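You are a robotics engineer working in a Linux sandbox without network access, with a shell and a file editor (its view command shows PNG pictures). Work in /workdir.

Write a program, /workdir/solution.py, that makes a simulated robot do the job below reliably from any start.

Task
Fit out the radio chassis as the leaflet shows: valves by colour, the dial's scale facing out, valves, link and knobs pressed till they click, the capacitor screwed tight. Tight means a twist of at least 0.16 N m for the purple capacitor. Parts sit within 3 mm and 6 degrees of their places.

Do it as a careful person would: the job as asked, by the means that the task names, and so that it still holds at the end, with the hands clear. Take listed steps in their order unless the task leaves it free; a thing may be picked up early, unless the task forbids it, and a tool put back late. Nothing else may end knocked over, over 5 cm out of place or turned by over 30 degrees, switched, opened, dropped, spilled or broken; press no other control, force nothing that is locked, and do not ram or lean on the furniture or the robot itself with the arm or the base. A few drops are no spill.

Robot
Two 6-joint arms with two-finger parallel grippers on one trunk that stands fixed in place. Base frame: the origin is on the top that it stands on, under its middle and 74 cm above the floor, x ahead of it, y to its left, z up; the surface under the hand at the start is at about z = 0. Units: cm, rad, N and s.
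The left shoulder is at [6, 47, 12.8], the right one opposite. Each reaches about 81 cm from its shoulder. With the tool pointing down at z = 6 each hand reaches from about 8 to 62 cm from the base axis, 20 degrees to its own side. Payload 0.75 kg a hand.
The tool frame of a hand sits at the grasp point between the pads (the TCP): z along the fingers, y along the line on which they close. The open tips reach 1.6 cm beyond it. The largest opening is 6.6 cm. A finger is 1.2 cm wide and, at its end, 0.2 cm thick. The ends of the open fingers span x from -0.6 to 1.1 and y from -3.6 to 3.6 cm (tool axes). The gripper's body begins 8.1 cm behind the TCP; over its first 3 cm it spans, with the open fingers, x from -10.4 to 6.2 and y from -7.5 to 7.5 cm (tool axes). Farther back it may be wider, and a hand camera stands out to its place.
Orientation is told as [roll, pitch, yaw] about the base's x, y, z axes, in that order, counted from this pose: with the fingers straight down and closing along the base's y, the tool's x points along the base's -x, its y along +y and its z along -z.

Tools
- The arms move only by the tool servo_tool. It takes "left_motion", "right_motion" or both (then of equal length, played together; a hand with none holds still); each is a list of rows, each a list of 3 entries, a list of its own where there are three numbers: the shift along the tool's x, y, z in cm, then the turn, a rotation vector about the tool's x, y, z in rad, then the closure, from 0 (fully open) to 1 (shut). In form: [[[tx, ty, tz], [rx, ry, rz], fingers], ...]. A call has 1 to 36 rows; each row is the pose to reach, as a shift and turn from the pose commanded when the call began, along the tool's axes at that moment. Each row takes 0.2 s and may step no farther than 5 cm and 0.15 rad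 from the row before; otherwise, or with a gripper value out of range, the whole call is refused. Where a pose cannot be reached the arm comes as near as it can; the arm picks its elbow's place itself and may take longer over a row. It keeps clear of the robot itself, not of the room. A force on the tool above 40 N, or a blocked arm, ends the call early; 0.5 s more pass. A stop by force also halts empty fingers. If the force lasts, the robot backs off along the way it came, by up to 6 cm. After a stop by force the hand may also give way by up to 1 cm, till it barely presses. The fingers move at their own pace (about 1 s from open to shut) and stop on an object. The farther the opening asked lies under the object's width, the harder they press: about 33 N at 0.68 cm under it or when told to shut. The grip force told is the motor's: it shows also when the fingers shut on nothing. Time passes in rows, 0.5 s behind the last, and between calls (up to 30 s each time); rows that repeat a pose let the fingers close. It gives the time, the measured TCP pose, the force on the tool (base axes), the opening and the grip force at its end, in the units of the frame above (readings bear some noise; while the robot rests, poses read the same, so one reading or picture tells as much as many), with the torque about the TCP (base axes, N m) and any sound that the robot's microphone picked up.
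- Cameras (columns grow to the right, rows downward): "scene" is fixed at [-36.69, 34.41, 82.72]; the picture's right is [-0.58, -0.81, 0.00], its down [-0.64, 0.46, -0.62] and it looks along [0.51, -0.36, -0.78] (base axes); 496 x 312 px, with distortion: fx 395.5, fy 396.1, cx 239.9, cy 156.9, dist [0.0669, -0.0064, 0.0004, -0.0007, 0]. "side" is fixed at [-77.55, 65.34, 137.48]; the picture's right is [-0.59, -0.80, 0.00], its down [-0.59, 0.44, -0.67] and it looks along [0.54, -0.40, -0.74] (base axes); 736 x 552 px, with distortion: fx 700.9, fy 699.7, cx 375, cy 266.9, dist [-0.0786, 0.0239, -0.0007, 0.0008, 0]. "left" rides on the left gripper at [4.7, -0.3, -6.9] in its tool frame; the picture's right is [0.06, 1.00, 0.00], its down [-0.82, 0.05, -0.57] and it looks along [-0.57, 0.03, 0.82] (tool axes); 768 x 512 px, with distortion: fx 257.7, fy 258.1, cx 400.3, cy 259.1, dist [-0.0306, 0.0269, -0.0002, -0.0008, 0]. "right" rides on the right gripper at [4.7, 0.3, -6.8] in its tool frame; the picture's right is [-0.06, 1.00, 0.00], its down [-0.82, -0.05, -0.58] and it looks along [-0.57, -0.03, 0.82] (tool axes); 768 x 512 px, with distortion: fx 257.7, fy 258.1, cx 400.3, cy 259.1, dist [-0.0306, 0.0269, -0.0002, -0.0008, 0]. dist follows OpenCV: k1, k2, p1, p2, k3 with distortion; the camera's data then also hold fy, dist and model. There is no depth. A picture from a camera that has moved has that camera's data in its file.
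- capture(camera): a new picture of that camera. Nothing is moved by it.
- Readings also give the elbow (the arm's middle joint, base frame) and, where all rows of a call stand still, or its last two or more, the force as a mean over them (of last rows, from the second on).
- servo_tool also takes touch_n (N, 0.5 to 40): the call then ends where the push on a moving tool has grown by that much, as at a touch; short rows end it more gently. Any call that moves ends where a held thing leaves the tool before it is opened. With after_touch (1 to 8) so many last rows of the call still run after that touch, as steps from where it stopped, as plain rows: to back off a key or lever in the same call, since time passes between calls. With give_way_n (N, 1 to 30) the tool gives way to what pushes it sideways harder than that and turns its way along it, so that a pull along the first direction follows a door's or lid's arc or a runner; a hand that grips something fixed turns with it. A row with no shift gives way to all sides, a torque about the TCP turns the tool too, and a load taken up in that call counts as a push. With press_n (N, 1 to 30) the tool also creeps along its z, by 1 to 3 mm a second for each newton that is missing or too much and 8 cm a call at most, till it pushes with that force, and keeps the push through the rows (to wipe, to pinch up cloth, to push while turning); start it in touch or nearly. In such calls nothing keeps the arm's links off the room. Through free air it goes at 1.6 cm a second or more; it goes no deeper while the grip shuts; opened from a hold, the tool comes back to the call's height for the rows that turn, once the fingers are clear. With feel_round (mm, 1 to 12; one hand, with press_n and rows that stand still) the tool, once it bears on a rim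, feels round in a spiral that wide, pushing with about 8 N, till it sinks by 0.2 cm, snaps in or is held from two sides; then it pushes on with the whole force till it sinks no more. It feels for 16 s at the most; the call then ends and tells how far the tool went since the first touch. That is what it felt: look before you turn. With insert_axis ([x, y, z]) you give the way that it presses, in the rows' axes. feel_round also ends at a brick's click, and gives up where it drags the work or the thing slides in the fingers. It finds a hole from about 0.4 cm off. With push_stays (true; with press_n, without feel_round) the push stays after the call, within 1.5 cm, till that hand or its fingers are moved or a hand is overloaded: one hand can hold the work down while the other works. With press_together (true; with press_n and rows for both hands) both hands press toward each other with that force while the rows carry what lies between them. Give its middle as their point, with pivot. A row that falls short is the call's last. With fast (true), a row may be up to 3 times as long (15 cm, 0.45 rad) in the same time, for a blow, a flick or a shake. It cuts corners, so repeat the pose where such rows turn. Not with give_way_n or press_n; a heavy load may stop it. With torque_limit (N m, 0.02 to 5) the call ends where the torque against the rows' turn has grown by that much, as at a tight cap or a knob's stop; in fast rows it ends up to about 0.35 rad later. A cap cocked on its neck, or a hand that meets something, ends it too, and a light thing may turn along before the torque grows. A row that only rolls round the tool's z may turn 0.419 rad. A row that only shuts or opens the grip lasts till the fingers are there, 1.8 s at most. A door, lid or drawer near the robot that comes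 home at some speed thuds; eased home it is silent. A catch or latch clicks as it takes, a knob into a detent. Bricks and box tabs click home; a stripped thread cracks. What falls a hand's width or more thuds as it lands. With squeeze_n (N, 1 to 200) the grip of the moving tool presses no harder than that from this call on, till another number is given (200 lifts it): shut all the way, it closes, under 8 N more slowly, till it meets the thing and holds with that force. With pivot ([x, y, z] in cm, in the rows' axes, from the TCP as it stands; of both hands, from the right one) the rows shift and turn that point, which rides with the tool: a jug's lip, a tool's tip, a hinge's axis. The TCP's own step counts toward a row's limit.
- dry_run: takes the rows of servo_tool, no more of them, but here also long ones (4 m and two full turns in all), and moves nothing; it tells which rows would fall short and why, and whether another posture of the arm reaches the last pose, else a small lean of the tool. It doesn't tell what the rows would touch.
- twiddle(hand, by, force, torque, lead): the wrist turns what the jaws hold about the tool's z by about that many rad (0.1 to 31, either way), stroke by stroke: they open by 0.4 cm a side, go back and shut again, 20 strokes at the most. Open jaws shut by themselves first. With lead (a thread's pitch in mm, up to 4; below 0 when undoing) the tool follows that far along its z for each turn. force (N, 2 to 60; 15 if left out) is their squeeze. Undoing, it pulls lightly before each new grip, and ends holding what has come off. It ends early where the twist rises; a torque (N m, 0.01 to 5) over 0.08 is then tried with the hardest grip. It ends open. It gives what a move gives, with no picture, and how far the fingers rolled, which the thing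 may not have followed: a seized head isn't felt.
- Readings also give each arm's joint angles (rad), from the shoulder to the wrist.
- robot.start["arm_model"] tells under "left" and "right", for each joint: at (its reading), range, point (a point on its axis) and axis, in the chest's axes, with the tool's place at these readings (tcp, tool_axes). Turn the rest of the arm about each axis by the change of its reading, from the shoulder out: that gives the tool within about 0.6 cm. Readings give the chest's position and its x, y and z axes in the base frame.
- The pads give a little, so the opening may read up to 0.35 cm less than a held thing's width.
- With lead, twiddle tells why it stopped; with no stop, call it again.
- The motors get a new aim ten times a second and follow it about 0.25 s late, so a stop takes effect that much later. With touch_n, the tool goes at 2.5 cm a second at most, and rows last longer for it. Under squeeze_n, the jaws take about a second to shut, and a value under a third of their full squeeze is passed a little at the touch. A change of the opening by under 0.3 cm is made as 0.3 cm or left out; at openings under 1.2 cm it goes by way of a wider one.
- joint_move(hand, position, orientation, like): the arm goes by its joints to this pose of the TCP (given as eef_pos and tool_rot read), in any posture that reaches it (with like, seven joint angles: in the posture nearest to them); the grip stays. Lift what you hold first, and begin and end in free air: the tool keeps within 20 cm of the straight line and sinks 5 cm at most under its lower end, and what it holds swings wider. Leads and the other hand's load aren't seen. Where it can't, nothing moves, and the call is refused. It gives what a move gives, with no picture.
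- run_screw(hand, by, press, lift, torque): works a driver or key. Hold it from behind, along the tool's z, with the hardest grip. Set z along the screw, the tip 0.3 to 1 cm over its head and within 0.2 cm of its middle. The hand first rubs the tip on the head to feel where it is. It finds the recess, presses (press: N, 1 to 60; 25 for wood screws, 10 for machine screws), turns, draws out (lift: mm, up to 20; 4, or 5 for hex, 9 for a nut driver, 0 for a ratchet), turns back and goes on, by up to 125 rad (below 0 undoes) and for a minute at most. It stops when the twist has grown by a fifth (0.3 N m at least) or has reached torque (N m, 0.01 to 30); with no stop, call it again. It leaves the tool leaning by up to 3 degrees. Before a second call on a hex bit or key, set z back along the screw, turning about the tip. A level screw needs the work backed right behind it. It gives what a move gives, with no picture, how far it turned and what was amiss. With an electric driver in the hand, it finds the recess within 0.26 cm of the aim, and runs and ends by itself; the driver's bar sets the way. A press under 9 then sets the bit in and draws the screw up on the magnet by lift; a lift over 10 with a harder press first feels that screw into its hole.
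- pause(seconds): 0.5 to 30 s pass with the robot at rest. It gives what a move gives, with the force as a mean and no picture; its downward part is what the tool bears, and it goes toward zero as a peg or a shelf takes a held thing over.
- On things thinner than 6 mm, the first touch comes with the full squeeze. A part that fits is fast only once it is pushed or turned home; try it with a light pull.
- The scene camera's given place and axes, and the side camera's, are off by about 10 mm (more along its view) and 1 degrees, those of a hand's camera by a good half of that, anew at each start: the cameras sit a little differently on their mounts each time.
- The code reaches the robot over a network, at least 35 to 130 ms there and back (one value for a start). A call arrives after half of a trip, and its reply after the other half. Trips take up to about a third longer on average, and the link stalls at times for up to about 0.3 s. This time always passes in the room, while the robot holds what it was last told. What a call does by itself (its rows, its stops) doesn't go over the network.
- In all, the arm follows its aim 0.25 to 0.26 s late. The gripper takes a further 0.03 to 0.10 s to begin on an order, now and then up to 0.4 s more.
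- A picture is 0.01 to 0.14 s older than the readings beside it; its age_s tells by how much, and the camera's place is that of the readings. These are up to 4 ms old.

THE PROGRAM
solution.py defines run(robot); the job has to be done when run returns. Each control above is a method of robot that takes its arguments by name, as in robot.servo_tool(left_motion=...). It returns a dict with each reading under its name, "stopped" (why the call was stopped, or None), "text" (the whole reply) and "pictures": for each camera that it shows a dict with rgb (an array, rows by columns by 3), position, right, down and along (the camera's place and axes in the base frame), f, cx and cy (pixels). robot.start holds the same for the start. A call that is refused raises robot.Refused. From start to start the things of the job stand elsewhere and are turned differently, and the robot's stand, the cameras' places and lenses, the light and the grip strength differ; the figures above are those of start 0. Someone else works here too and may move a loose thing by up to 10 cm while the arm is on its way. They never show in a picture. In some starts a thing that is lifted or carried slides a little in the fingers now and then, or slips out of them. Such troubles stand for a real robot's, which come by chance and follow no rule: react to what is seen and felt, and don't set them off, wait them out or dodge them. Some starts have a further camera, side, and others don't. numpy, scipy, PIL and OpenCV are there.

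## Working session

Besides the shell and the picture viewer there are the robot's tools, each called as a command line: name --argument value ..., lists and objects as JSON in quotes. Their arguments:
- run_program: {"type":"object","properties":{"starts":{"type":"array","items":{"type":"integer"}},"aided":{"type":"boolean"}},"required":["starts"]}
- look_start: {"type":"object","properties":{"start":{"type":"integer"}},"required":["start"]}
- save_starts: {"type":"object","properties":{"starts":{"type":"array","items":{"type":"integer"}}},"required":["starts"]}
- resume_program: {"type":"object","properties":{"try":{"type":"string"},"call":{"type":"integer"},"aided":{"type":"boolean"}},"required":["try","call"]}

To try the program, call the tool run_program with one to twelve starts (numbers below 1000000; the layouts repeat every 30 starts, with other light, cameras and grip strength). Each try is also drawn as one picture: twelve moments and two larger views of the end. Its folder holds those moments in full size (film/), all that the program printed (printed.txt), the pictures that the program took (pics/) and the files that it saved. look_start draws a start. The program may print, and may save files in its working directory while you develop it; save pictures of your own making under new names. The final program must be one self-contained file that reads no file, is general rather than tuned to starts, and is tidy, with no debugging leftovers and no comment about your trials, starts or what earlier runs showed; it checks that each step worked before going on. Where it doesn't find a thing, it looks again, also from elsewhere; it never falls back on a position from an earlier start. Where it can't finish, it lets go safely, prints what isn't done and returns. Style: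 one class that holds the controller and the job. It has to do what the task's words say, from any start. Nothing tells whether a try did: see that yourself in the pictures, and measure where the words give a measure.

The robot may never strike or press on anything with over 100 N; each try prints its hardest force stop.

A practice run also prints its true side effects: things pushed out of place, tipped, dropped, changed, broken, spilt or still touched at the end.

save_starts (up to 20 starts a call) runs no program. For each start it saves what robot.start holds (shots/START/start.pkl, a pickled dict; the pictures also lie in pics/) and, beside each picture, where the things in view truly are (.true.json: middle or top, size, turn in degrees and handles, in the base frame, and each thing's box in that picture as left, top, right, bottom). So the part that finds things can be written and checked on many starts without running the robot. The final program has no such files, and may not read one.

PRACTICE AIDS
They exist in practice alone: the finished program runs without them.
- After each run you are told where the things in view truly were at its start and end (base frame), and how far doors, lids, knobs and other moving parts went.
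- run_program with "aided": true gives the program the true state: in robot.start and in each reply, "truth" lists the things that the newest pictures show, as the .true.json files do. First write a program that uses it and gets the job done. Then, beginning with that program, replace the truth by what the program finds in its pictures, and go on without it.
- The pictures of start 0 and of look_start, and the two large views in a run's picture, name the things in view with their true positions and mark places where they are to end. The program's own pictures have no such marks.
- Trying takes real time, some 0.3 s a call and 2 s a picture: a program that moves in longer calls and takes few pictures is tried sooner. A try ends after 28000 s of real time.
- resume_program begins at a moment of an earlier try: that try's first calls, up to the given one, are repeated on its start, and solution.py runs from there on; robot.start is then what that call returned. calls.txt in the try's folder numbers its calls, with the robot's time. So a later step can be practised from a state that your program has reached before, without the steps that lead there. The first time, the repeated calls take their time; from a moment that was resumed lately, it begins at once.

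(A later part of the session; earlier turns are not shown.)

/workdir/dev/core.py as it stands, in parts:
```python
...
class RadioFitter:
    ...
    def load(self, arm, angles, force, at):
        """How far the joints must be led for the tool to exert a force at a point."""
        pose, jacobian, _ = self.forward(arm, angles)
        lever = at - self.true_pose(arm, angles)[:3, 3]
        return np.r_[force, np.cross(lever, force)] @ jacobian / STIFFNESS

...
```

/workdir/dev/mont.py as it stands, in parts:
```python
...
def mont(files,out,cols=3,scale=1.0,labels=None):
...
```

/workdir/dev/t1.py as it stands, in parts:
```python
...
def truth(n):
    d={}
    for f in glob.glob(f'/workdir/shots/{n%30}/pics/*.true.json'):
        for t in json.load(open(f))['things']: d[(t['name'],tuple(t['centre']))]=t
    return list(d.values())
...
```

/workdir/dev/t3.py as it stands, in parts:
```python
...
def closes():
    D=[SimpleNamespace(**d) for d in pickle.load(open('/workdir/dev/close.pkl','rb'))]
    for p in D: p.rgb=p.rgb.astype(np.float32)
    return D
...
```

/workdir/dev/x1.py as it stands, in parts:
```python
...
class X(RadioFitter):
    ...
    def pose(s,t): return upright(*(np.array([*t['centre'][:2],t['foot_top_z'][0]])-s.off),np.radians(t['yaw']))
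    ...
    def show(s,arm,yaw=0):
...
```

```bash
cd /workdir; cat dev/x1.py dev/rec.py dev/h.py dev/rp.py dev/t1.py dev/t3.py dev/t4.py dev/cl.py dev/mont.py; ls shots | head -50; ls v | head -80
```

```text
"""aided physics experiments"""
from core import *; from rec import *
D=np.array([1,1,1,57.3,57.3,57.3])
class X(RadioFitter):
    def __init__(s,robot,resume=None):
        s.rec=Rec(robot)
        if resume:
            with open(f'/workdir/runs/{resume[0]}/state.pkl','rb') as f:
                while True:
                    n,d=pickle.load(f)
                    if n>=resume[1]: break
            vars(s).update(d); s.robot=s.rec; s.state=robot.start
            for a in s.arms.values(): a.lead=a.lead*0
        else: super().__init__(s.rec); s.seen=[]
        s.R,s.L=s.arms['right'],s.arms['left']
        s.absorb(robot.start)
    def call(s,name,**k):
        rep=super().call(name,**k)
        if name!='capture':
            with open('state.pkl','ab') as f: pickle.dump((s.rec.n,{k:v for k,v in vars(s).items() if k in('base','arms','off','seen')}),f)
        if name=='capture': s.absorb(rep)
        elif rep.get('stopped'): say('   STOP',rep['stopped'])
        for l in rep['text'].split('\n'):
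            if any(w in l.lower() for w in('click','thud','sound','crack','hear','micro')): say('   SOUND',l)
        return rep
    def absorb(s,rep): s.now=rep.get('truth',[]); s.seen+=s.now
    def keep(s,p,tag,**k): s.rec.note(tag=tag,pose=p.pose,cam=s.camera(p.arm),gap=p.gap,base=s.base,hand=p.arm.hand,**k)
    def setup(s):
        s.park(s.L)
        for arm in (s.R,s.L):
            s.learn_arm(arm,arm is s.R)
            for x,y in ((28,28),(16,28),(5,26)):
                s.swing(arm,s.base@tool((x,arm.side*y,22),0,-0.2)); p=s.snap(arm); s.keep(p,'survey')
            s.park(arm)
        s.off=np.array([19,round(-s.base[1,3]/10)*10,0])
    def pose(s,t): return upright(*(np.array([*t['centre'][:2],t['foot_top_z'][0]])-s.off),np.radians(t['yaw']))
    def all(s,name):
        out=[]
        for t in s.seen[::-1]:
            if name in t['name'] and all(np.linalg.norm(np.subtract(t['centre'],o['centre']))>1 for o in out): out.append(t)
        return out
    def near(s,name,at):
        c=[t for t in s.now if name in t['name']]
        return min(c,key=lambda t:np.linalg.norm(np.array(t['centre'])-s.off-at)) if c else None
    def tell(s,arm,name,tag):
        p=s.snap(arm); t=s.near(name,s.where(arm)[:3,3]); s.keep(p,tag,thing=t,off=s.off,tool=s.where(arm))
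        if t: say('  ',tag,np.array(t['centre'])-s.off,t['foot_top_z'],'yaw',t['yaw'],'tilt',t['tilt'],'in tool',apply(inverse(s.where(arm)),np.array(t['centre'])-s.off),'gap',s.gap(arm))
        return t,p
    def up(s,arm,z=21):
        w=s.where(arm)
        if w[2,3]<z: s.move(arm,shifted(w,(z-w[2,3])*UP))
    def pick(s,arm,t,h,yaw,lean=0,px=0.3,width=None,squeeze=200):
        name=t['name']; P=s.pose(t); say('PICK',name,arm.hand,P[:3,3],yaw,lean)
        def G(P): return tool(P[:3,3]+h*UP,yaw,lean)@frame((-px,0,0))
        top=t['foot_top_z'][1]+3.5
        arm.closure=1-((width or t['size'][0])+1.8)/OPEN
        s.swing(arm,shifted(G(P),(17-G(P)[2,3])*UP)); s.move(arm,shifted(G(P),(top-G(P)[2,3])*UP))
        t,_=s.tell(arm,name,'close'); P=s.pose(t)
        s.move(arm,shifted(G(P),(top-G(P)[2,3])*UP),G(P),stride=1); s.settle(arm,G(P))
        w=s.where(arm); s.tell(arm,name,'around')
        s.grip(arm,0,squeeze_n=squeeze); say('   grip',s.gap(arm),s.state[arm.hand+'_grasp_force'],six(inverse(w)@s.where(arm))*D)
        arm.held=inverse(s.where(arm))@P; s.tell(arm,name,'gripped')
        s.move(arm,shifted(G(P),2*UP),stride=.5); say('   force',s.state[arm.hand+'_contact_force'])
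        s.up(arm,h+12); s.tell(arm,name,'held'); arm.name=name; arm.height=t['size'][2]
    def show(s,arm,yaw=0):
        other=s.L if arm is s.R else s.R
        at=np.array([-2,arm.side*4+s.base[1,3],19.])
        s.swing(arm,frame(at-(tool((0,0,0),yaw)@arm.held)[:3,3])@tool((0,0,0),yaw))
        for lean,dist,dz in((.96,17,3),(1.3,15,-4)):
            T=tool((0,0,0),arm.side*np.pi/2,lean); cam=(T@s.camera(other))[:3,3]
            g=shifted(T,at+(0,-arm.side*dist,dz)-cam)
            if lean<1: s.swing(other,shifted(g,(0,-arm.side*8,3)))
            s.move(other,g); p=s.snap(other); s.keep(p,'side',thing=s.near(arm.name,at),off=s.off,tool=s.where(arm),foot=s.where(arm)@arm.held)
        s.move(other,shifted(g,(0,-arm.side*10,6))); s.park(other)
    def over(s,arm,xy,z,yaw,err=(0,0),fly=12):
        """brings the held part's foot to xy,z by the truth"""
        R=s.where(arm)@arm.held; hy=np.arctan2(*(-arm.held[:3,:3].T@[1,0,0]+0.3*arm.held[:3,:3].T@[0,0,1])[1::-1])
        goal=upright(*xy,z,yaw-hy)@inverse(arm.held)
        s.swing(arm,shifted(goal,(max(z,fly)-z)*UP)); s.move(arm,goal); s.settle(arm,goal)
        for k in range(2):
            t,p=s.tell(arm,arm.name,'over'); c=np.array(t['centre'])-s.off
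            goal=shifted(s.where(arm),(xy[0]+err[0]-c[0],xy[1]+err[1]-c[1],z-t['foot_top_z'][0])); s.settle(arm,goal,0.05)
        return goal
    def rep(s,arm,goal,F):
        w=s.where(arm); say('   F',F,'foot',(w@arm.held)[:3,3],'rot',six(w@inverse(goal))[3:]*57,'f',s.state[arm.hand+'_contact_force'],'m',s.state[arm.hand+'_moment'],'lead',(arm.lead*1e3).round(),'gap',s.gap(arm))
    def sink(s,arm,goal,depth,forces):
        """lowers by depth, then presses"""
        g=shifted(goal,-depth*UP); s.rep(arm,goal,'start')
        s.move(arm,g,stride=0.25,free=False); s.rep(arm,goal,0)
        for F in forces:
            w=s.where(arm); g=shifted(goal,(w[2,3]-goal[2,3])*UP); s.push(arm,g,F,(g@arm.held)[:3,3]); s.rep(arm,goal,F)
        s.tell(arm,arm.name,'pressed')
    def release(s,arm,z=18):
        s.rest(arm); s.grip(arm,s.gap(arm)+1.6); s.tell(arm,arm.name,'released')
        w=s.where(arm); s.move(arm,shifted(w,5*UP),stride=1); t,_=s.tell(arm,arm.name,'left'); s.up(arm,z); return t
"""recording wrapper for development"""
import pickle, cv2, time, numpy as np
class Rec:
    def __init__(s,robot):
        s.r=robot; s.Refused=robot.Refused; s.start=robot.start; s.n=0; s.rec('start',{},robot.start)
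    def rec(s,name,kw,rep):
        e={k:v for k,v in rep.items() if k!='pictures'}
        e['pictures']={c:{**p,'rgb':cv2.imencode('.png',p['rgb'][...,::-1])[1]} for c,p in (rep.get('pictures') or {}).items()}
        e['call']=name; e['kw']=kw; e['n']=s.n
        with open('log.pkl','ab') as f: pickle.dump(e,f)
    def note(s,**kw):
        with open('log.pkl','ab') as f: pickle.dump(dict(call='note',n=s.n,pictures={},**kw),f)
    def __getattr__(s,name):
        def f(**kw):
            rep=getattr(s.r,name)(**kw); s.n+=1; s.rec(name,kw,rep); return rep
        return f
def say(*a):
    np.set_printoptions(suppress=True,precision=2,linewidth=200)
    with open('say.txt','a') as f: print(*a,file=f)
"""experiment harness"""
import numpy as np, json, time, pickle, cv2
from scipy.spatial.transform import Rotation as Rot
R0=np.diag([-1.,1,-1])
def Rof(rpy): return Rot.from_euler('xyz',rpy).as_matrix()@R0
def Rypr(yaw,pitch=0,roll=0): return Rot.from_euler('ZYX',[yaw,pitch,roll]).as_matrix()@R0
class H:
    def __init__(s,robot):
        s.r=robot; s.last=robot.start; s.log=[]; s.g={'left':0,'right':0}; s.n=0
        s.rec('start',{},robot.start)
    def rec(s,name,kw,rep):
        e={k:v for k,v in rep.items() if k!='pictures'}
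        e['pictures']={c:{**p,'rgb':cv2.imencode('.png',p['rgb'][...,::-1])[1]} for c,p in rep.get('pictures',{}).items()}
        e['call']=name; e['kw']=kw
        with open('log.pkl','ab') as f: pickle.dump(e,f)
    def call(s,name,**kw):
        rep=getattr(s.r,name)(**kw); s.rec(name,kw,rep); s.n+=1
        if 'left_eef_pos' in rep: s.last=rep
        return rep
    def pose(s,h): return np.array(s.last[h+'_eef_pos']),Rof(s.last[h+'_tool_rot'])
    def go(s,h,p,R,g=None,step=3,hold=0,**kw):
        if g is None: g=s.g[h]
        s.g[h]=g
        P,Q=s.pose(h)
        d=Q.T@(np.array(p)-P); w=Rot.from_matrix(Q.T@R).as_rotvec()
        n=int(max(np.linalg.norm(d)/step,np.linalg.norm(w)/0.13))+1
        rows=[[list(d*(i+1)/n),list(w*(i+1)/n),g] for i in range(n)]
        rows+=[rows[-1]]*hold
        rep=s.call('servo_tool',**{h+'_motion':rows},**kw)
        if rep['stopped']: print('STOPPED',rep['stopped'])
        return rep
    def cap(s,c): return s.call('capture',camera=c)
def load(run):
    out=[]
    with open(run+'/log.pkl','rb') as f:
        while True:
            try: out.append(pickle.load(f))
            except EOFError: return out
def img(p): return cv2.imdecode(p['rgb'],1)
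"""offline replay of logged pictures"""
import sys,glob; sys.path.insert(0,'/workdir/dev')
from h import load; from core import *; import core
np.set_printoptions(suppress=True,precision=2,linewidth=200)
def dec(e): return {**e,'pictures':{c:{**p,'rgb':cv2.imdecode(p['rgb'],1)[...,::-1]} for c,p in e['pictures'].items()}}
class Fake:
    def __init__(s,L): s.start=dec(L[0])
    def capture(s,camera): return dec(s.next)
def pictures(run,cls=None):
    L=load(run); f=Fake(L); s=(cls or RadioFitter)(f); out=[]
    for i,e in enumerate(L):
        if 'left_eef_pos' in e: s.state=e
        if e['call']=='capture' and e['kw']['camera'] in s.arms:
            f.next=e; p=s.snap(s.arms[e['kw']['camera']]); p.n=e['n']; p.truth=e.get('truth')
            p.e=L[i+1] if i+1<len(L) and L[i+1]['call']=='note' else {}
            out.append(p)
    return s,out,L
from rp import *
import json,pickle
def truth(n):
    d={}
    for f in glob.glob(f'/workdir/shots/{n%30}/pics/*.true.json'):
        for t in json.load(open(f))['things']: d[(t['name'],tuple(t['centre']))]=t
    return list(d.values())
def calibrated(run,loud=False):
    s,P,L=pictures(run)
    s.base=[p.e['base'] for p in P if 'base' in p.e][0]
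    for arm in s.arms.values():
        ps=[p for p in P if p.arm is arm and p.e.get('tag')!='close']
        s.calibrate_camera(arm,ps[:2])
        s.aim(ps[0]); f=s.find_chassis(ps[0]); ps[0].pose=inverse(f)@ps[0].pose; s.sight_chassis(ps[0],10); s.calibrate(arm)
        for p in ps[1:]:
            s.aim(p)
            if s.sight_chassis(p,5): r=s.calibrate(arm)
        if loud: print(' ',arm.hand,arm.errors[:9]*57,arm.errors[9:],r,'base',-(s.base[:3,3]+arm.errors[9:]))
    for p in P: s.aim(p)
    return s,P,L
if __name__=='__main__':
  for run in sorted(glob.glob('/workdir/runs/007_*')):
    n=int(run.split('start')[1]); print(n,[t['centre'] for t in truth(n) if 'chassis' in t['name']])
    calibrated(run,True)
from rp import *
import pickle
from cl import show; from mont import mont
def closes():
    D=[SimpleNamespace(**d) for d in pickle.load(open('/workdir/dev/close.pkl','rb'))]
    for p in D: p.rgb=p.rgb.astype(np.float32)
    return D
if __name__=='__main__':
  ims=[]
  for p in closes():
    if p.tag=='close' and p.n in(0,3):
        t=p.thing; c=np.array(t['centre'])-(19,p.y0,0); r=t['size'][0]/2; z0,z1=t['foot_top_z']
        if 'dial' in t['name']: continue
        rows=np.vstack([circle((*c[:2],z1),r,24),circle((*c[:2],z0 if z0==0 else 2),r,24)])
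        ims.append(show(p,c,60,2.5,rows))
  mont(ims[:24],'../v/a.png',6)
from cl import *
run=sys.argv[1]; tags=sys.argv[2].split(',')
ims=[]
for p in shots(run,tags):
    t=p.e['thing']
    if t is None: X=(p.e['foot']@[0,0,3,1])[:3]
    else: X=np.array(t['centre'])-p.e['off']
    ims.append(show(p,X,int(sys.argv[3]),float(sys.argv[4])))
mont(ims,'../v/a.png',int(sys.argv[5]))
import sys,glob; sys.path.insert(0,'/workdir/dev')
from h import load; import core; from core import *; from mont import mont
np.set_printoptions(suppress=True,precision=2,linewidth=200)
def shots(run,tags):
    L=load(run); out=[]
    for i,e in enumerate(L):
        if e['call']=='note' and e['tag'] in tags:
            c=[x for x in L[:i] if x['call']=='capture' and e['hand'] in x['pictures']][-1]['pictures'][e['hand']]
            p=develop({**c,'rgb':cv2.imdecode(c['rgb'],1)[...,::-1]}); p.pose=e['pose']; p.e=e; p.whole=p.clear.copy()
            for side in (1,-1):
                corners = np.vstack([FINGER, [[-3.5, 12, -7.5], [2.6, 12, -5.5]]]) + (0, e['gap'] / 2, 0)
                o = pixels(p, apply(inverse(e['cam']), corners * (1, side, 1))).astype(np.int32)
                cv2.fillPoly(p.clear, [o], 0); cv2.polylines(p.clear, [o], True, 0, 5)
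            out.append(p)
    return out
def show(p,X,half=70,k=2.5,rows=None,pose=None,gam=.8):
    u=pixels(p,apply(inverse(p.pose),X)); M=np.array([[-k,0,k*(half+u[0])],[0,-k,k*(half+u[1])]])
    o=cv2.warpAffine(p.rgb,M,(int(2*half*k),)*2,flags=cv2.INTER_CUBIC); o=np.ascontiguousarray((255*(np.clip(o,0,255)/255)**gam).astype(np.uint8)[...,::-1])
    if rows is not None:
        for q in pixels(p,apply(inverse(p.pose)@(np.eye(4) if pose is None else pose),rows[:,:3])):
            x,y=(M@[*q,1]).round().astype(int)
            if 0<=x<o.shape[1]-1 and 0<=y<o.shape[0]-1: o[y:y+2,x:x+2]=(0,255,0)
    return o
import sys,cv2,numpy as np
def mont(files,out,cols=3,scale=1.0,labels=None):
    ims=[cv2.imread(f) if isinstance(f,str) else f for f in files]
    h=max(i.shape[0] for i in ims); w=max(i.shape[1] for i in ims)
    rows=(len(ims)+cols-1)//cols
    M=np.zeros((rows*h,cols*w,3),np.uint8)
    for k,i in enumerate(ims):
        r,c=divmod(k,cols); M[r*h:r*h+i.shape[0],c*w:c*w+i.shape[1]]=i
        if labels: cv2.putText(M,str(labels[k]),(c*w+4,r*h+18),0,0.6,(0,255,255),2)
    if scale!=1: M=cv2.resize(M,None,fx=scale,fy=scale,interpolation=cv2.INTER_AREA if scale<1 else cv2.INTER_CUBIC)
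    cv2.imwrite(out,M)
if __name__=='__main__':
    mont(sys.argv[4:],sys.argv[1],int(sys.argv[2]),float(sys.argv[3]),labels=[f.split('/')[-1][:-4] if 'shots' not in f else f.split('/')[1] for f in sys.argv[4:]])
0
1
10
11
12
13
14
15
16
17
18
19
2
20
21
22
23
24
25
26
27
28
29
3
4
5
6
7
8
9
a.png
b.png
```

View /workdir/start0/pics/000_side.png

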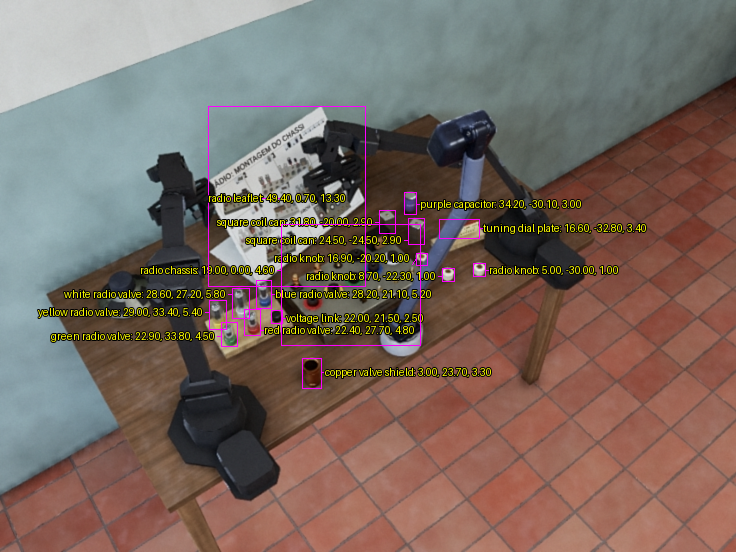

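```bash
cd /workdir/dev; cat t2.py; python - <<'E'
import sys; sys.path.insert(0,'.')
from t3 import *
D=closes()
print(len(D)); print(vars(D[0]).keys())
for p in D[:34]: print(p.n,p.tag,getattr(p,'hand',None),p.pose[:3,3], p.thing['name'] if getattr(p,'thing',None) else '')
ims=[np.ascontiguousarray(np.clip(p.rgb,0,255).astype(np.uint8)[::-1,::-1,::-1]) for p in D if p.n==0 and p.tag!='close']
mont(ims[:6],'../v/a.png',2)
import json
print(json.dumps(json.load(open('/workdir/shots/0/pics/000_side.true.json')))[:2500])
E
```

```text
from t1 import *
from cl import show; from mont import mont
out=[]
for run in sorted(glob.glob('/workdir/runs/007_*')):
    n=int(run.split('start')[1]); s,P,L=calibrated(run)
    y0=10 if n in(3,23) else 0
    for p in P:
        if p.e.get('tag') in('close','survey'):
            out.append(dict(n=n,y0=y0,tag=p.e['tag'],thing=p.e.get('thing'),rgb=p.rgb.round().clip(0,255).astype(np.uint8),clear=p.clear,whole=p.whole,focal=p.focal,centre=p.centre,pose=p.pose,hand=p.arm.hand,cam=s.camera(p.arm),gap=p.gap,things=[e for e in L if e.get('tag')=='truth'][-1]['things']))
pickle.dump(out,open('close.pkl','wb'))
120
dict_keys(['n', 'y0', 'tag', 'thing', 'rgb', 'clear', 'whole', 'focal', 'centre', 'pose', 'hand', 'cam', 'gap', 'things'])
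0 survey right [  5.1  -27.67  29.33] 
0 survey right [ -6.94 -27.65  29.3 ] 
0 survey right [-18.11 -25.56  29.24] 
0 close right [  7.6  -19.43  16.31] square coil can
0 close right [  0.17 -23.86  16.27] square coil can
0 close right [ -7.72 -32.22  16.6 ] tuning dial plate
0 close right [ 10.02 -29.37  16.42] purple capacitor
0 close right [-15.66 -21.8   14.32] radio knob
0 close right [ -7.3  -19.4   14.43] radio knob
0 close right [-19.29 -29.51  14.33] radio knob
0 survey left [ 4.35 28.83 30.74] 
0 survey left [-7.01 28.69 31.06] 
0 survey left [-18.28  26.7   31.1 ] 
0 close left [-21.67  24.1   18.56] copper valve shield
0 close left [-2.25 28.04 21.02] red radio valve
0 close left [ 4.41 33.73 22.21] yellow radio valve
0 close left [-1.96 34.06 20.39] green radio valve
0 close left [ 3.48 21.42 21.75] blue radio valve
0 close left [ 3.83 27.6  22.99] white radio valve
0 close left [-2.82 21.92 20.25] voltage link
21 survey right [  4.64 -27.65  30.44] 
21 survey right [ -7.23 -27.47  30.87] 
21 survey right [-18.32 -25.68  30.77] 
21 close right [  8.15 -26.62  17.8 ] square coil can
21 close right [ 15.87 -30.49  17.62] square coil can
21 close right [ -8.   -27.58  17.94] tuning dial plate
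21 close right [ -0.87 -40.38  17.95] purple capacitor
21 close right [-24.37 -11.07  15.69] radio knob
21 close right [-16.39 -19.44  16.04] radio knob
21 close right [-16.7  -33.22  19.  ] radio knob
21 survey left [ 5.58 28.4  29.79] 
21 survey left [-6.39 28.57 29.91] 
21 survey left [-17.41  26.49  29.78] 
21 close left [-18.85  24.69  17.67] copper valve shield
{"time_s": 0.0, "things": [{"name": "copper valve shield", "centre": [3.0, 23.7, 3.3], "size": [3.8, 3.8, 6.6], "yaw": -117.0, "tilt": 0, "foot_top_z": [0.0, 6.6], "box": [302, 358, 321, 388]}, {"name": "square coil can", "centre": [31.8, -20.0, 2.9], "size": [3.1, 3.1, 5.8], "yaw": -96.0, "tilt": 0, "foot_top_z": [0.0, 5.8], "box": [379, 210, 395, 233]}, {"name": "square coil can", "centre": [24.5, -24.5, 2.9], "size": [3.1, 3.1, 5.8], "yaw": -68.0, "tilt": 0, "foot_top_z": [0.0, 5.8], "box": [408, 218, 424, 244]}, {"name": "tuning dial plate", "centre": [16.6, -32.8, 3.4], "size": [12.0, 0.4, 5.5], "yaw": -101.0, "tilt": 0, "foot_top_z": [0.6, 6.1], "box": [439, 219, 479, 238]}, {"name": "red radio valve", "centre": [22.4, 27.7, 4.8], "size": [3.0, 3.0, 8.0], "yaw": -94.0, "tilt": 0, "foot_top_z": [0.9, 8.8], "box": [244, 309, 260, 335]}, {"name": "yellow radio valve", "centre": [29.0, 33.4, 5.4], "size": [3.4, 3.4, 9.2], "yaw": -94.0, "tilt": 0, "foot_top_z": [0.9, 10.0], "box": [209, 300, 226, 329]}, {"name": "green radio valve", "centre": [22.9, 33.8, 4.5], "size": [3.0, 3.0, 7.4], "yaw": -94.0, "tilt": 0, "foot_top_z": [0.9, 8.2], "box": [221, 322, 237, 346]}, {"name": "blue radio valve", "centre": [28.2, 21.1, 5.2], "size": [3.0, 3.0, 8.8], "yaw": -94.0, "tilt": 0, "foot_top_z": [0.9, 9.6], "box": [256, 280, 271, 308]}, {"name": "white radio valve", "centre": [28.6, 27.2, 5.8], "size": [3.4, 3.4, 9.9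], "yaw": -94.0, "tilt": 0, "foot_top_z": [0.9, 10.8], "box": [232, 288, 249, 318]}, {"name": "voltage link", "centre": [22.0, 21.5, 2.5], "size": [2.5, 2.5, 3.4], "yaw": -94.0, "tilt": 0, "foot_top_z": [0.9, 4.2], "box": [271, 310, 282, 323]}, {"name": "purple capacitor", "centre": [34.2, -30.1, 3.0], "size": [3.2, 3.2, 6.0], "yaw": -115.0, "tilt": 0, "foot_top_z": [0.0, 6.0], "box": [404, 192, 416, 214]}, {"name": "radio knob", "centre": [8.7, -22.3, 1.0], "size": [2.9, 2.9, 2.0], "yaw": -96.0, "tilt": 0, "foot_top_z": [0.0, 2.0], "box": [442, 268, 454, 281]}, {"name": "radio knob", "centre": [16.9, -20.2, 1.0], "size": [2.9, 2.9, 2.0], "yaw": -98.0, "tilt": 0, "foot_top_z": [0.0, 2.0], "box": [416, 253, 427, 265]}, {"name": "radio knob", "centre": [5.0, -30.0, 1.0], "size": [2.9, 2.9, 2.0], "yaw": -110.0, "tilt": 0, "foot_top_z": [0.0, 2.0], "box": [473, 263, 485, 276]}, {"name": "radio chassis", "centre": [19.0, 0.0, 4.6], "size": [32.0, 19.0, 9.2], "yaw": -90.0, "tilt": 0, "foot_top_z": [0.0, 9.2], "box": [281, 224, 420, 345]}, {"name": "radio leafl
```

View /workdir/v/a.png

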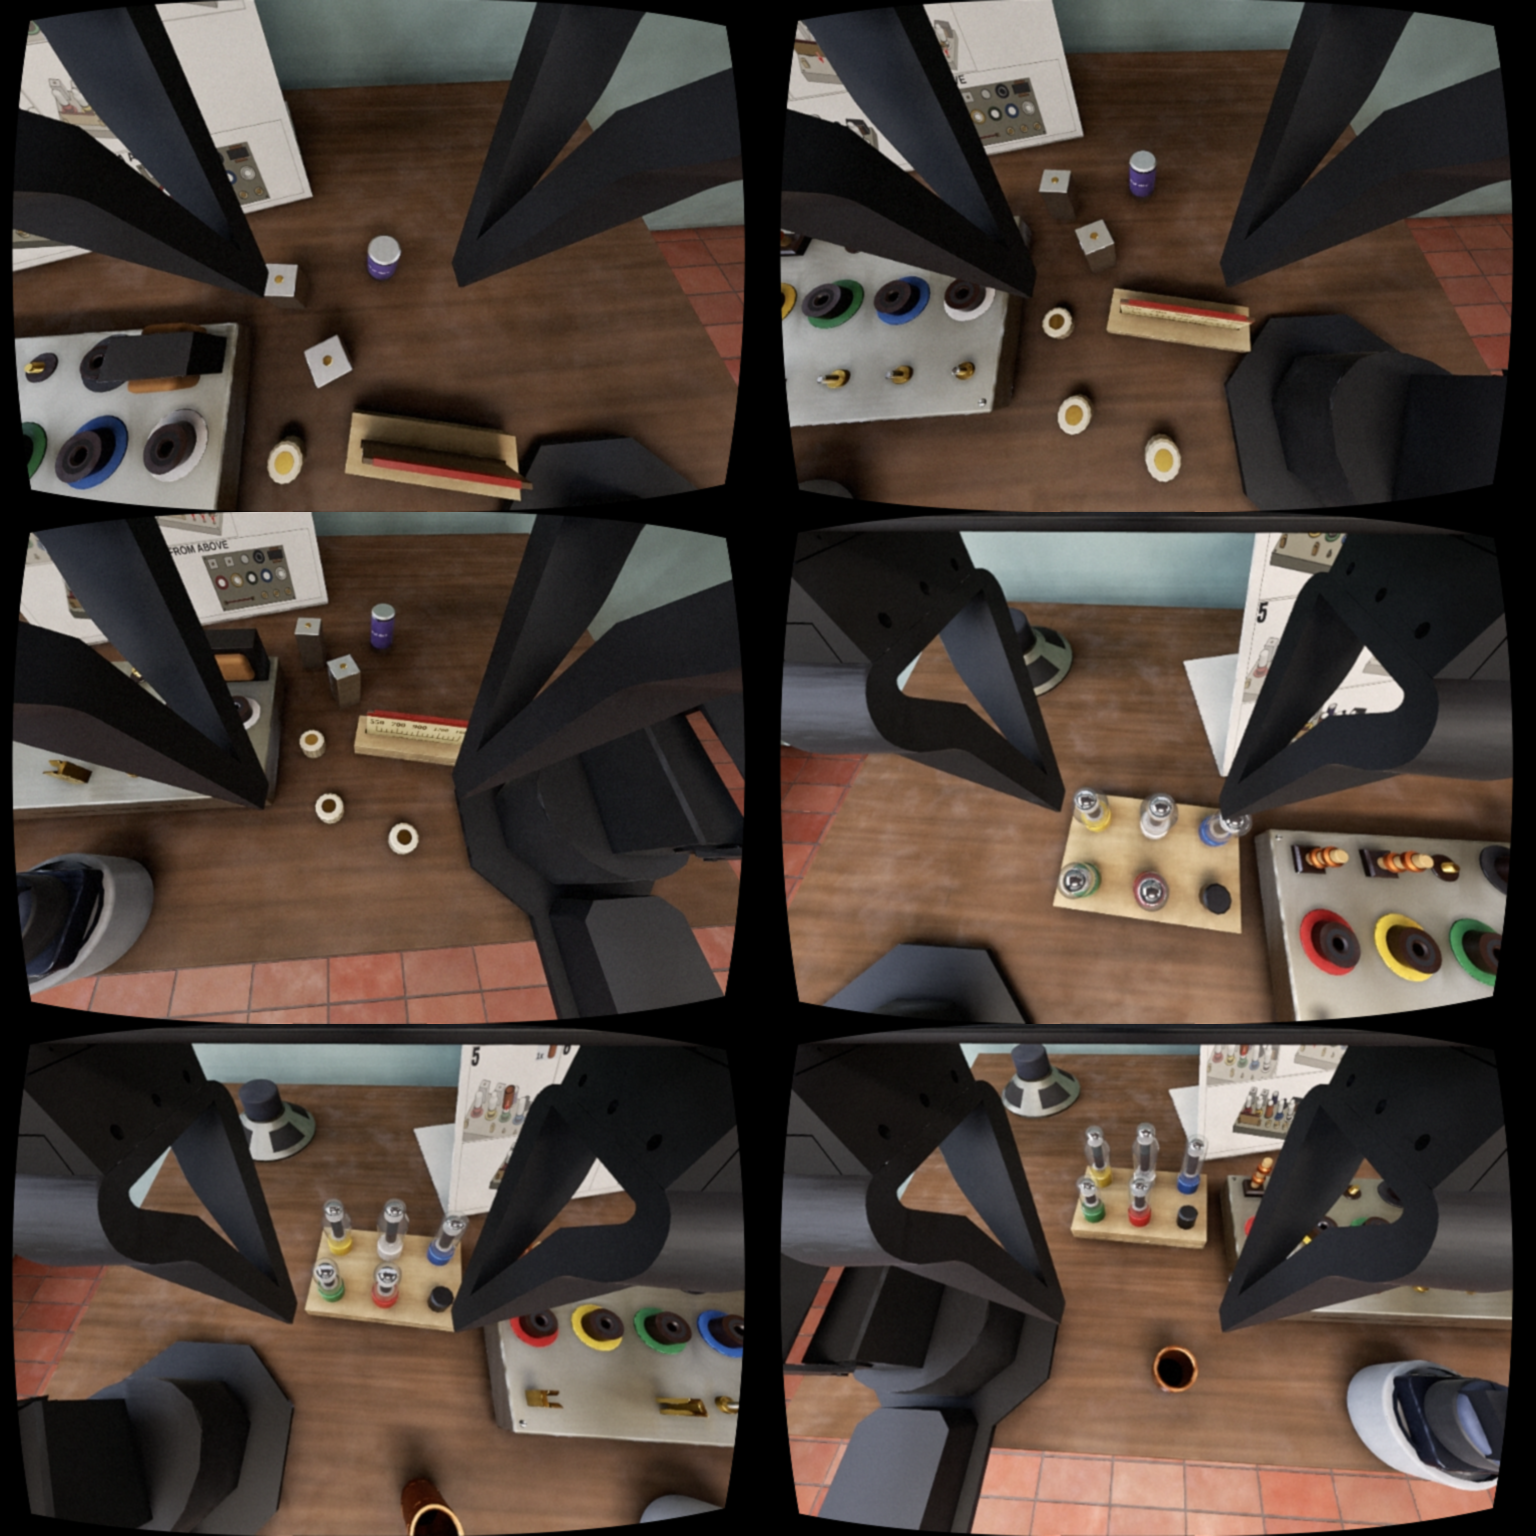

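```bash
cd /workdir/dev; python - <<'E'
from t1 import *
import collections
c=collections.Counter()
for n in range(30):
    T=truth(n)
    for t in T: c[t['name']]+=1
    def f(k): return ' '.join(f"({t['centre'][0]:.0f},{t['centre'][1]:.0f},{t['yaw']+90:.0f})" for t in T if k in t['name'])
    print(n,'ch',f('chassis'),'lf',f('leaflet'),'wh',f('white'),'sh',f('shield'),'can',f('coil can'),'cap',f('capac'),'dial',f('dial'),'kn',f('knob'))
print(c)
E
cat ../runs/012_start1/say.txt | head -50; ls ../runs/012_start1
```

```text
0 ch (19,0,0) lf (49,1,13) wh (29,27,-4) sh (3,24,-27) can (32,-20,-6) (24,-24,22) cap (34,-30,-25) dial (17,-33,-11) kn (9,-22,-6) (17,-20,-8) (5,-30,-20)
1 ch (19,0,0) lf (45,-8,5) wh (25,34,-18) sh (9,20,-19) can (27,-22,1) (27,-30,24) cap (34,-36,27) dial (18,-31,-9) kn (9,-21,4) (10,-27,-38) (1,-34,27)
2 ch (19,0,0) lf (49,-6,-14) wh (28,32,-8) sh (10,20,-19) can (30,-20,20) (26,-28,7) cap (24,-38,-4) dial (19,-27,0) kn (2,-24,-23) (11,-30,35) (12,-24,-4)
3 ch (19,10,0) lf (46,0,11) wh (31,42,-21) sh (5,32,10) can (27,-10,23) (26,-18,-11) cap (37,-27,29) dial (16,-23,-13) kn (8,-14,-12) (16,-11,10) (9,-28,-14)
4 ch (19,0,0) lf (44,-1,0) wh (25,29,12) sh (-0,18,10) can (24,-20,-15) (30,-35,18) cap (27,-41,-5) dial (17,-26,-4) kn (-2,-19,6) (3,-30,-31) (9,-27,26)
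5 ch  lf  wh (30,33,-34) sh (7,22,-3) can (27,-23,-25) (24,-36,8) cap (35,-39,16) dial (18,-30,2) kn (7,-23,18) (2,-17,-16) (7,-31,12)
6 ch (19,0,0) lf (42,-1,7) wh (30,35,29) sh (11,29,-30) can (24,-26,-8) (38,-27,23) cap (25,-42,-2) dial (18,-31,6) kn (-2,-20,6) (5,-28,-30) (-1,-28,-13)
7 ch (19,0,0) lf (47,6,2) wh (24,31,3) sh (11,21,-14) can (33,-14,2) (26,-33,-32) cap (37,-28,4) dial (18,-28,-9) kn (-1,-15,29) (5,-20,-27) (10,-33,-14)
8 ch (19,0,0) lf (43,-10,-2) wh (27,30,9) sh (9,25,8) can (27,-27,0) (21,-37,3) cap (33,-42,-26) dial (19,-25,-11) kn (10,-20,2) (7,-26,-8) (4,-34,29)
9 ch (19,0,0) lf (42,8,6) wh (24,30,-1) sh (5,22,-16) can (30,-22,-24) (28,-35,2) cap (35,-38,-37) dial (20,-28,-19) kn (5,-18,-25) (7,-26,29) (20,-40,23)
10 ch (19,0,0) lf (49,-3,-1) wh (30,32,4) sh (5,15,-19) can (27,-25,-10) (38,-31,31) cap (36,-37,0) dial (17,-26,7) kn (-0,-20,-21) (6,-30,27) (-1,-29,-20)
11 ch  lf  wh (26,35,1) sh (12,29,34) can (28,-25,-15) (27,-37,-21) cap (38,-29,-18) dial (17,-29,-15) kn (10,-24,-8) (4,-25,-28) (-1,-36,14)
12 ch (19,0,0) lf (45,-10,7) wh (31,34,-12) sh (13,27,-7) can (25,-23,11) (25,-31,4) cap (25,-42,-21) dial (14,-25,4) kn (-1,-22,-35) (-0,-30,5) (20,-37,3)
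13 ch (19,0,0) lf (47,-7,13) wh (26,28,-3) sh (12,28,-36) can (27,-24,4) (29,-32,-23) cap (39,-39,5) dial (19,-25,10) kn (2,-16,16) (8,-27,-25) (14,-37,-16)
14 ch (19,0,0) lf (46,1,7) wh (29,30,10) sh (11,22,15) can (25,-20,-20) (27,-28,-9) cap (39,-36,12) dial (18,-31,8) kn (8,-21,35) (2,-20,-38) (3,-32,2)
15 ch  lf  wh (27,34,6) sh (3,19,-8) can (29,-21,8) (27,-27,27) cap (27,-39,-16) dial (19,-21,-18) kn (-0,-9,10) (10,-18,-35) (-1,-32,6)
16 ch (19,0,0) lf (44,-11,-2) wh (28,28,3) sh (12,28,39) can (26,-20,-12) (26,-32,27) cap (27,-44,25) dial (16,-31,10) kn (2,-24,39) (8,-23,-8) (5,-31,30)
17 ch (19,0,0) lf (44,-9,3) wh (30,34,15) sh (14,22,-31) can (28,-27,26) (23,-37,-25) cap (35,-37,20) dial (16,-27,-12) kn (1,-13,27) (7,-27,-14) (2,-32,-4)
18 ch  lf (50,1,8) wh (28,30,10) sh (3,16,39) can (31,-20,24) (32,-29,-28) cap (36,-36,35) dial (21,-28,6) kn (3,-12,0) (14,-36,-35) (2,-24,-22)
19 ch (19,0,0) lf (46,-9,-4) wh (30,30,4) sh (3,22,33) can (28,-23,6) (30,-30,-11) cap (20,-43,14) dial (19,-30,-19) kn (2,-21,-7) (1,-31,-1) (11,-34,31)
20 ch  lf  wh (26,31,-14) sh (4,25,25) can (27,-25,36) (27,-31,6) cap (29,-43,-38) dial (18,-33,21) (18,-33,21) kn (5,-23,-24) (1,-18,13) (4,-29,30)
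21 ch  lf  wh (25,34,-16) sh (5,25,28) can (33,-27,21) (41,-31,22) cap (24,-41,3) dial (17,-28,24) (17,-28,24) kn (0,-12,-26) (8,-20,7) (8,-34,4)
22 ch (19,0,0) lf (46,-2,13) wh (30,33,-11) sh (13,26,3) can (14,-21,-26) (27,-27,-27) cap (30,-42,14) dial (20,-34,-6) kn (0,-13,14) (1,-29,34) (13,-32,-31)
23 ch  lf  wh (25,40,-13) sh (3,31,-17) can (28,-11,8) (30,-20,-22) cap (16,-30,9) dial (20,-18,6) (20,-18,6) kn (11,-10,-18) (2,-19,17) (22,-32,-28)
24 ch (19,0,0) lf (45,-6,3) wh (25,28,-2) sh (7,27,17) can (30,-21,15) (29,-31,5) cap (38,-39,34) dial (18,-30,28) kn (6,-25,-5) (0,-31,8) (-1,-23,17)
25 ch  lf  wh (22,31,-1) sh (7,28,14) can (28,-27,0) (38,-31,36) cap (26,-40,27) dial (17,-32,15) (17,-32,15) kn (3,-19,-9) (-1,-29,-35) (6,-35,-18)
26 ch  lf (46,-11,-12) wh (29,32,6) sh (5,22,21) can (24,-20,-12) (14,-21,-25) cap (33,-40,-11) dial (18,-32,27) kn (7,-24,25) (8,-30,35) (-1,-26,-25)
27 ch (19,0,0) lf (46,-4,-9) wh (31,35,20) sh (1,16,-21) can (28,-22,18) (39,-32,-23) cap (20,-40,24) dial (18,-25,34) kn (2,-18,15) (4,-29,-38) (14,-36,-17)
28 ch  lf  wh (26,28,-12) sh (0,24,-37) can (30,-21,-7) (33,-31,-10) cap (36,-41,19) dial (16,-30,11) (16,-30,11) kn (5,-10,32) (7,-20,-28) (3,-32,10)
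29 ch  lf  wh (25,34,-6) sh (1,31,-33) can (25,-21,18) (35,-27,18) cap (16,-38,-20) dial (17,-24,-15) kn (2,-18,-6) (3,-23,24) (10,-20,28)
Counter({'radio knob': 90, 'square coil can': 60, 'copper valve shield': 30, 'tuning dial plate': 30, 'red radio valve': 30, 'yellow radio valve': 30, 'green radio valve': 30, 'blue radio valve': 30, 'white radio valve': 30, 'voltage link': 30, 'purple capacitor': 30, 'radio leaflet': 21, 'radio chassis': 19, 'valve block': 9, 'radio loudspeaker': 6, 'dial block': 5})
PICK voltage link left [-2.1 30.3  0.9] -0.3141592653589793 0.25
   close [-2.1 30.3  2.5] [0.9, 4.2] yaw -108.0 tilt 0 in tool [ 1.51 -0.26  5.  ] gap 4.3
   STOP stopped in row 1 (left hand): the force on the tool passed its limit at 44 N (the readings are from after the stop); the commanded pose is now the measured one
   around [-2.1 30.2  2.5] [0.8, 4.2] yaw -108.0 tilt 0 in tool [ 0.85 -0.08  1.59] gap 4.36
   STOP stopped in row 1 (left hand): the force on the tool passed its limit at 51 N (the readings are from after the stop); the commanded pose is now the measured one
   grip 4.01 0.1 [-0.12 -0.07 -0.01 -0.02 -0.22  0.67]
   gripped [-2.  30.4  2.5] [0.9, 4.2] yaw -108.0 tilt 0 in tool [0.95 0.2  1.61] gap 4.01
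   force [0.6, 0.2, -3.6]
   held [-2.1 30.2 13.3] [11.6, 15.0] yaw -107.0 tilt 0 in tool [ 0.84 -0.01  1.63] gap 2.35
   over [ 6.5 -5.6  8.3] [6.6, 10.0] yaw -163.0 tilt 1 in tool [ 0.76 -0.3   1.33] gap 2.35
   over [ 7.1 -5.4  8.2] [6.5, 9.9] yaw -163.0 tilt 1 in tool [ 0.74 -0.23  1.28] gap 2.35
   F start foot [ 7.18 -5.03  6.13] rot [ 0.24 -0.03  0.09] f [0.0, -0.6, -2.6] m [-0.16, -0.04, 0.05] lead [ -2. -14.  -9.  -0.   1.  -3.] gap 2.35
   F 0 foot [ 7.25 -5.11  5.1 ] rot [-0.06 -0.01 -0.04] f [-0.6, 0.6, 6.8] m [0.2, 0.02, 0.02] lead [-2. 20.  8.  2. -5. -2.] gap 2.35
   F 6 foot [ 7.08 -5.    4.67] rot [ 0.57 -0.08 -0.25] f [1.3, -5.6, 3.8] m [-0.04, 0.02, 0.02] lead [-4. 25. 10. -3. 13. -0.] gap 2.35
   F 10 foot [ 7.05 -4.98  4.22] rot [ 0.91 -0.19 -0.26] f [2.3, -8.8, 11.2] m [0.09, 0.06, 0.0] lead [-6. 31. 21. -2. 10. -4.] gap 2.35
   SOUND heard: snap
   F 14 foot [ 7.07 -5.05  4.12] rot [ 0.66 -0.34 -0.48] f [2.9, -10.0, 17.1] m [0.08, 0.07, 0.06] lead [-6. 44. 31. -5. 12.  0.] gap 2.35
   F 18 foot [ 7.09 -5.06  4.11] rot [ 0.48 -0.52 -0.35] f [3.4, -12.5, 24.6] m [0.19, 0.18, -0.06] lead [-7. 56. 33. -6. 22. -4.] gap 2.35
   F 22 foot [ 7.09 -5.05  4.11] rot [ 0.57 -0.6  -0.32] f [2.6, -12.7, 27.4] m [0.04, 0.45, -0.11] lead [-7. 64. 40. -7. 25. -6.] gap 2.35
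   F 26 foot [ 7.1  -5.04  4.1 ] rot [ 0.65 -0.69 -0.29] f [4.5, -13.3, 30.5] m [-0.02, 0.53, -0.07] lead [-8. 72. 46. -8. 29. -7.] gap 2.35
   pressed [ 6.8 -5.4  6.1] [4.5, 7.8] yaw -163.0 tilt 1 in tool [ 0.65 -0.28  1.27] gap 2.35
   SOUND heard: pop
   SOUND heard: snap
   released [ 6.8 -5.3  6.1] [4.5, 7.8] yaw -163.0 tilt 0 in tool [ 0.63 -0.41  1.31] gap 3.95
   left [ 6.8 -5.3  6.1] [4.5, 7.8] yaw -163.0 tilt 0 in tool [ 1.97 -0.53  6.23] gap 3.95
PICK white radio valve left [ 5.7 34.3  0.9] -3.0557519189487725 0.4
   close [ 5.7 34.3  5.8] [0.9, 10.8] yaw -108.0 tilt 0 in tool [3.48 0.   7.72] gap 5.25
   around [ 5.7 34.3  5.8] [0.9, 10.8] yaw -108.0 tilt 0 in tool [0.28 0.02 0.06] gap 5.24
   grip 2.62 33.1 [-0.18 -0.03  0.04 -0.12 -0.17 -0.1 ]
   gripped [ 5.6 34.1  5.8] [0.9, 10.8] yaw -109.0 tilt 0 in tool [0.35 0.24 0.07] gap 2.62
   force [-0.6, 0.4, -4.4]
   held [ 6.1 34.1 16.7] [11.7, 21.7] yaw -110.0 tilt 1 in tool [0.54 0.32 0.06] gap 2.62
   over [  0.1 -12.5  11.9] [6.9, 16.9] yaw -9.0 tilt 1 in tool [ 0.34 -0.24 -0.28] gap 2.62
   over [  0.5 -12.4  11.5] [6.5, 16.5] yaw -9.0 tilt 0 in tool [ 0.33 -0.16 -0.28] gap 2.62
   F start foot [  0.68 -12.4    6.11] rot [-0.01 -0.33  0.13] f [-0.2, -1.5, 0.9] m [-0.11, 0.01, 0.01] lead [-0. 16.  8.  4.  4. -3.] gap 2.62
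   F 0 foot [  0.69 -12.37   5.03] rot [-0.14  0.07 -0.04] f [-0.3, -0.2, 6.0] m [0.35, 0.02, 0.0] lead [-1. 19.  7.  1. -1. -1.] gap 2.62
   F 6 foot [  0.72 -12.35   4.84] rot [ 0.07  0.14 -0.04] f [0.1, -0.8, 5.7] m [-0.46, -0.09, 0.01] lead [ 2. 28. 18. -0. 17.  4.] gap 2.62
   F 10 foot [  0.73 -12.31   4.73] rot [0.16 0.06 0.12] f [3.4, -9.9, 13.1] m [-0.24, -0.05, -0.06] lead [ 1. 37. 27.  5. 21. -0.] gap 2.62
   F 14 foot [  0.72 -12.27   4.63] rot [0.34 0.24 0.19] f [2.5, -13.0, 18.3] m [-0.16, -0.14, 0.0] lead [ 2. 45. 37.  4. 23.  0.] gap 2.62
   F 18 foot [  0.68 -12.14   4.39] rot [0.51 0.42 0.26] f [2.6, -14.4, 19.2] m [-0.23, -0.13, 0.01] lead [ 3. 55. 38.  3. 32.  0.] gap 2.62
   SOUND heard: snap
   F 22 foot [  0.66 -12.04   4.27] rot [0.73 0.66 0.31] f [4.5, -16.5, 27.9] m [0.14, -0.11, 0.0] lead [ 4. 65. 49.  0. 30.  2.] gap 2.61
   F 26 foot [  0.66 -12.05   4.26] rot [0.6  0.68 0.34] f [3.9, -12.6, 31.0] m [-0.01, -0.1, 0.0] lead [ 5. 77. 54.  0. 39.  2.] gap 2.61
   pressed [  0.3 -12.1   9.5] [4.4, 14.6] yaw -9.0 tilt 4 in tool [ 0.4  -0.31 -0.33] gap 2.61
   released [  0.3 -12.1   9.5] [4.4, 14.6] yaw -9.0 tilt 3 in tool [ 0.35 -0.24 -0.34] gap 4.21
   left [  0.3 -12.1   9.5] [4.4, 14.6] yaw -9.0 tilt 3 in tool [ 2.44 -0.2   4.49] gap 4.21
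PICK blue radio valve left [ 3.9 28.4  0.9] -0.33161255787892263 0.15
   close [ 3.9 28.4  5.2] [0.9, 9.6] yaw -109.0 tilt 0 in tool [ 1.55 -0.08  7.61] gap 4.81
   around [ 3.9 28.4  5.2] [0.9, 9.6] yaw -109.0 tilt 0 in tool [ 0.44 -0.01  0.7 ] gap 4.81
   grip 2.6 33.6 [-0.11 -0.01 -0.1  -0.11 -0.22  0.11]
calls.txt
film
film.png
log.pkl
pics
printed.txt
say.txt
solution.py
state.pkl
```

```bash
cd /workdir/dev; python - <<'E'
import sys; sys.path.insert(0,'.')
from t3 import *
D=closes()
ims=[]
for n in (0,21,23,25,3,5):
  for p in D:
    if p.tag=='close' and p.n==n:
        t=p.thing; c=np.array(t['centre'])-(19,p.y0,0)
        ims.append(show(p,c,55,1.0))
print(len(ims))
mont(ims,'../v/a.png',14)
ims=[cv2.imread(f'/workdir/shots/{n}/pics/000_right.png')[::-1,::-1] for n in range(30)]
mont(ims,'../v/b.png',6,0.33)
E
```

```text
84
```

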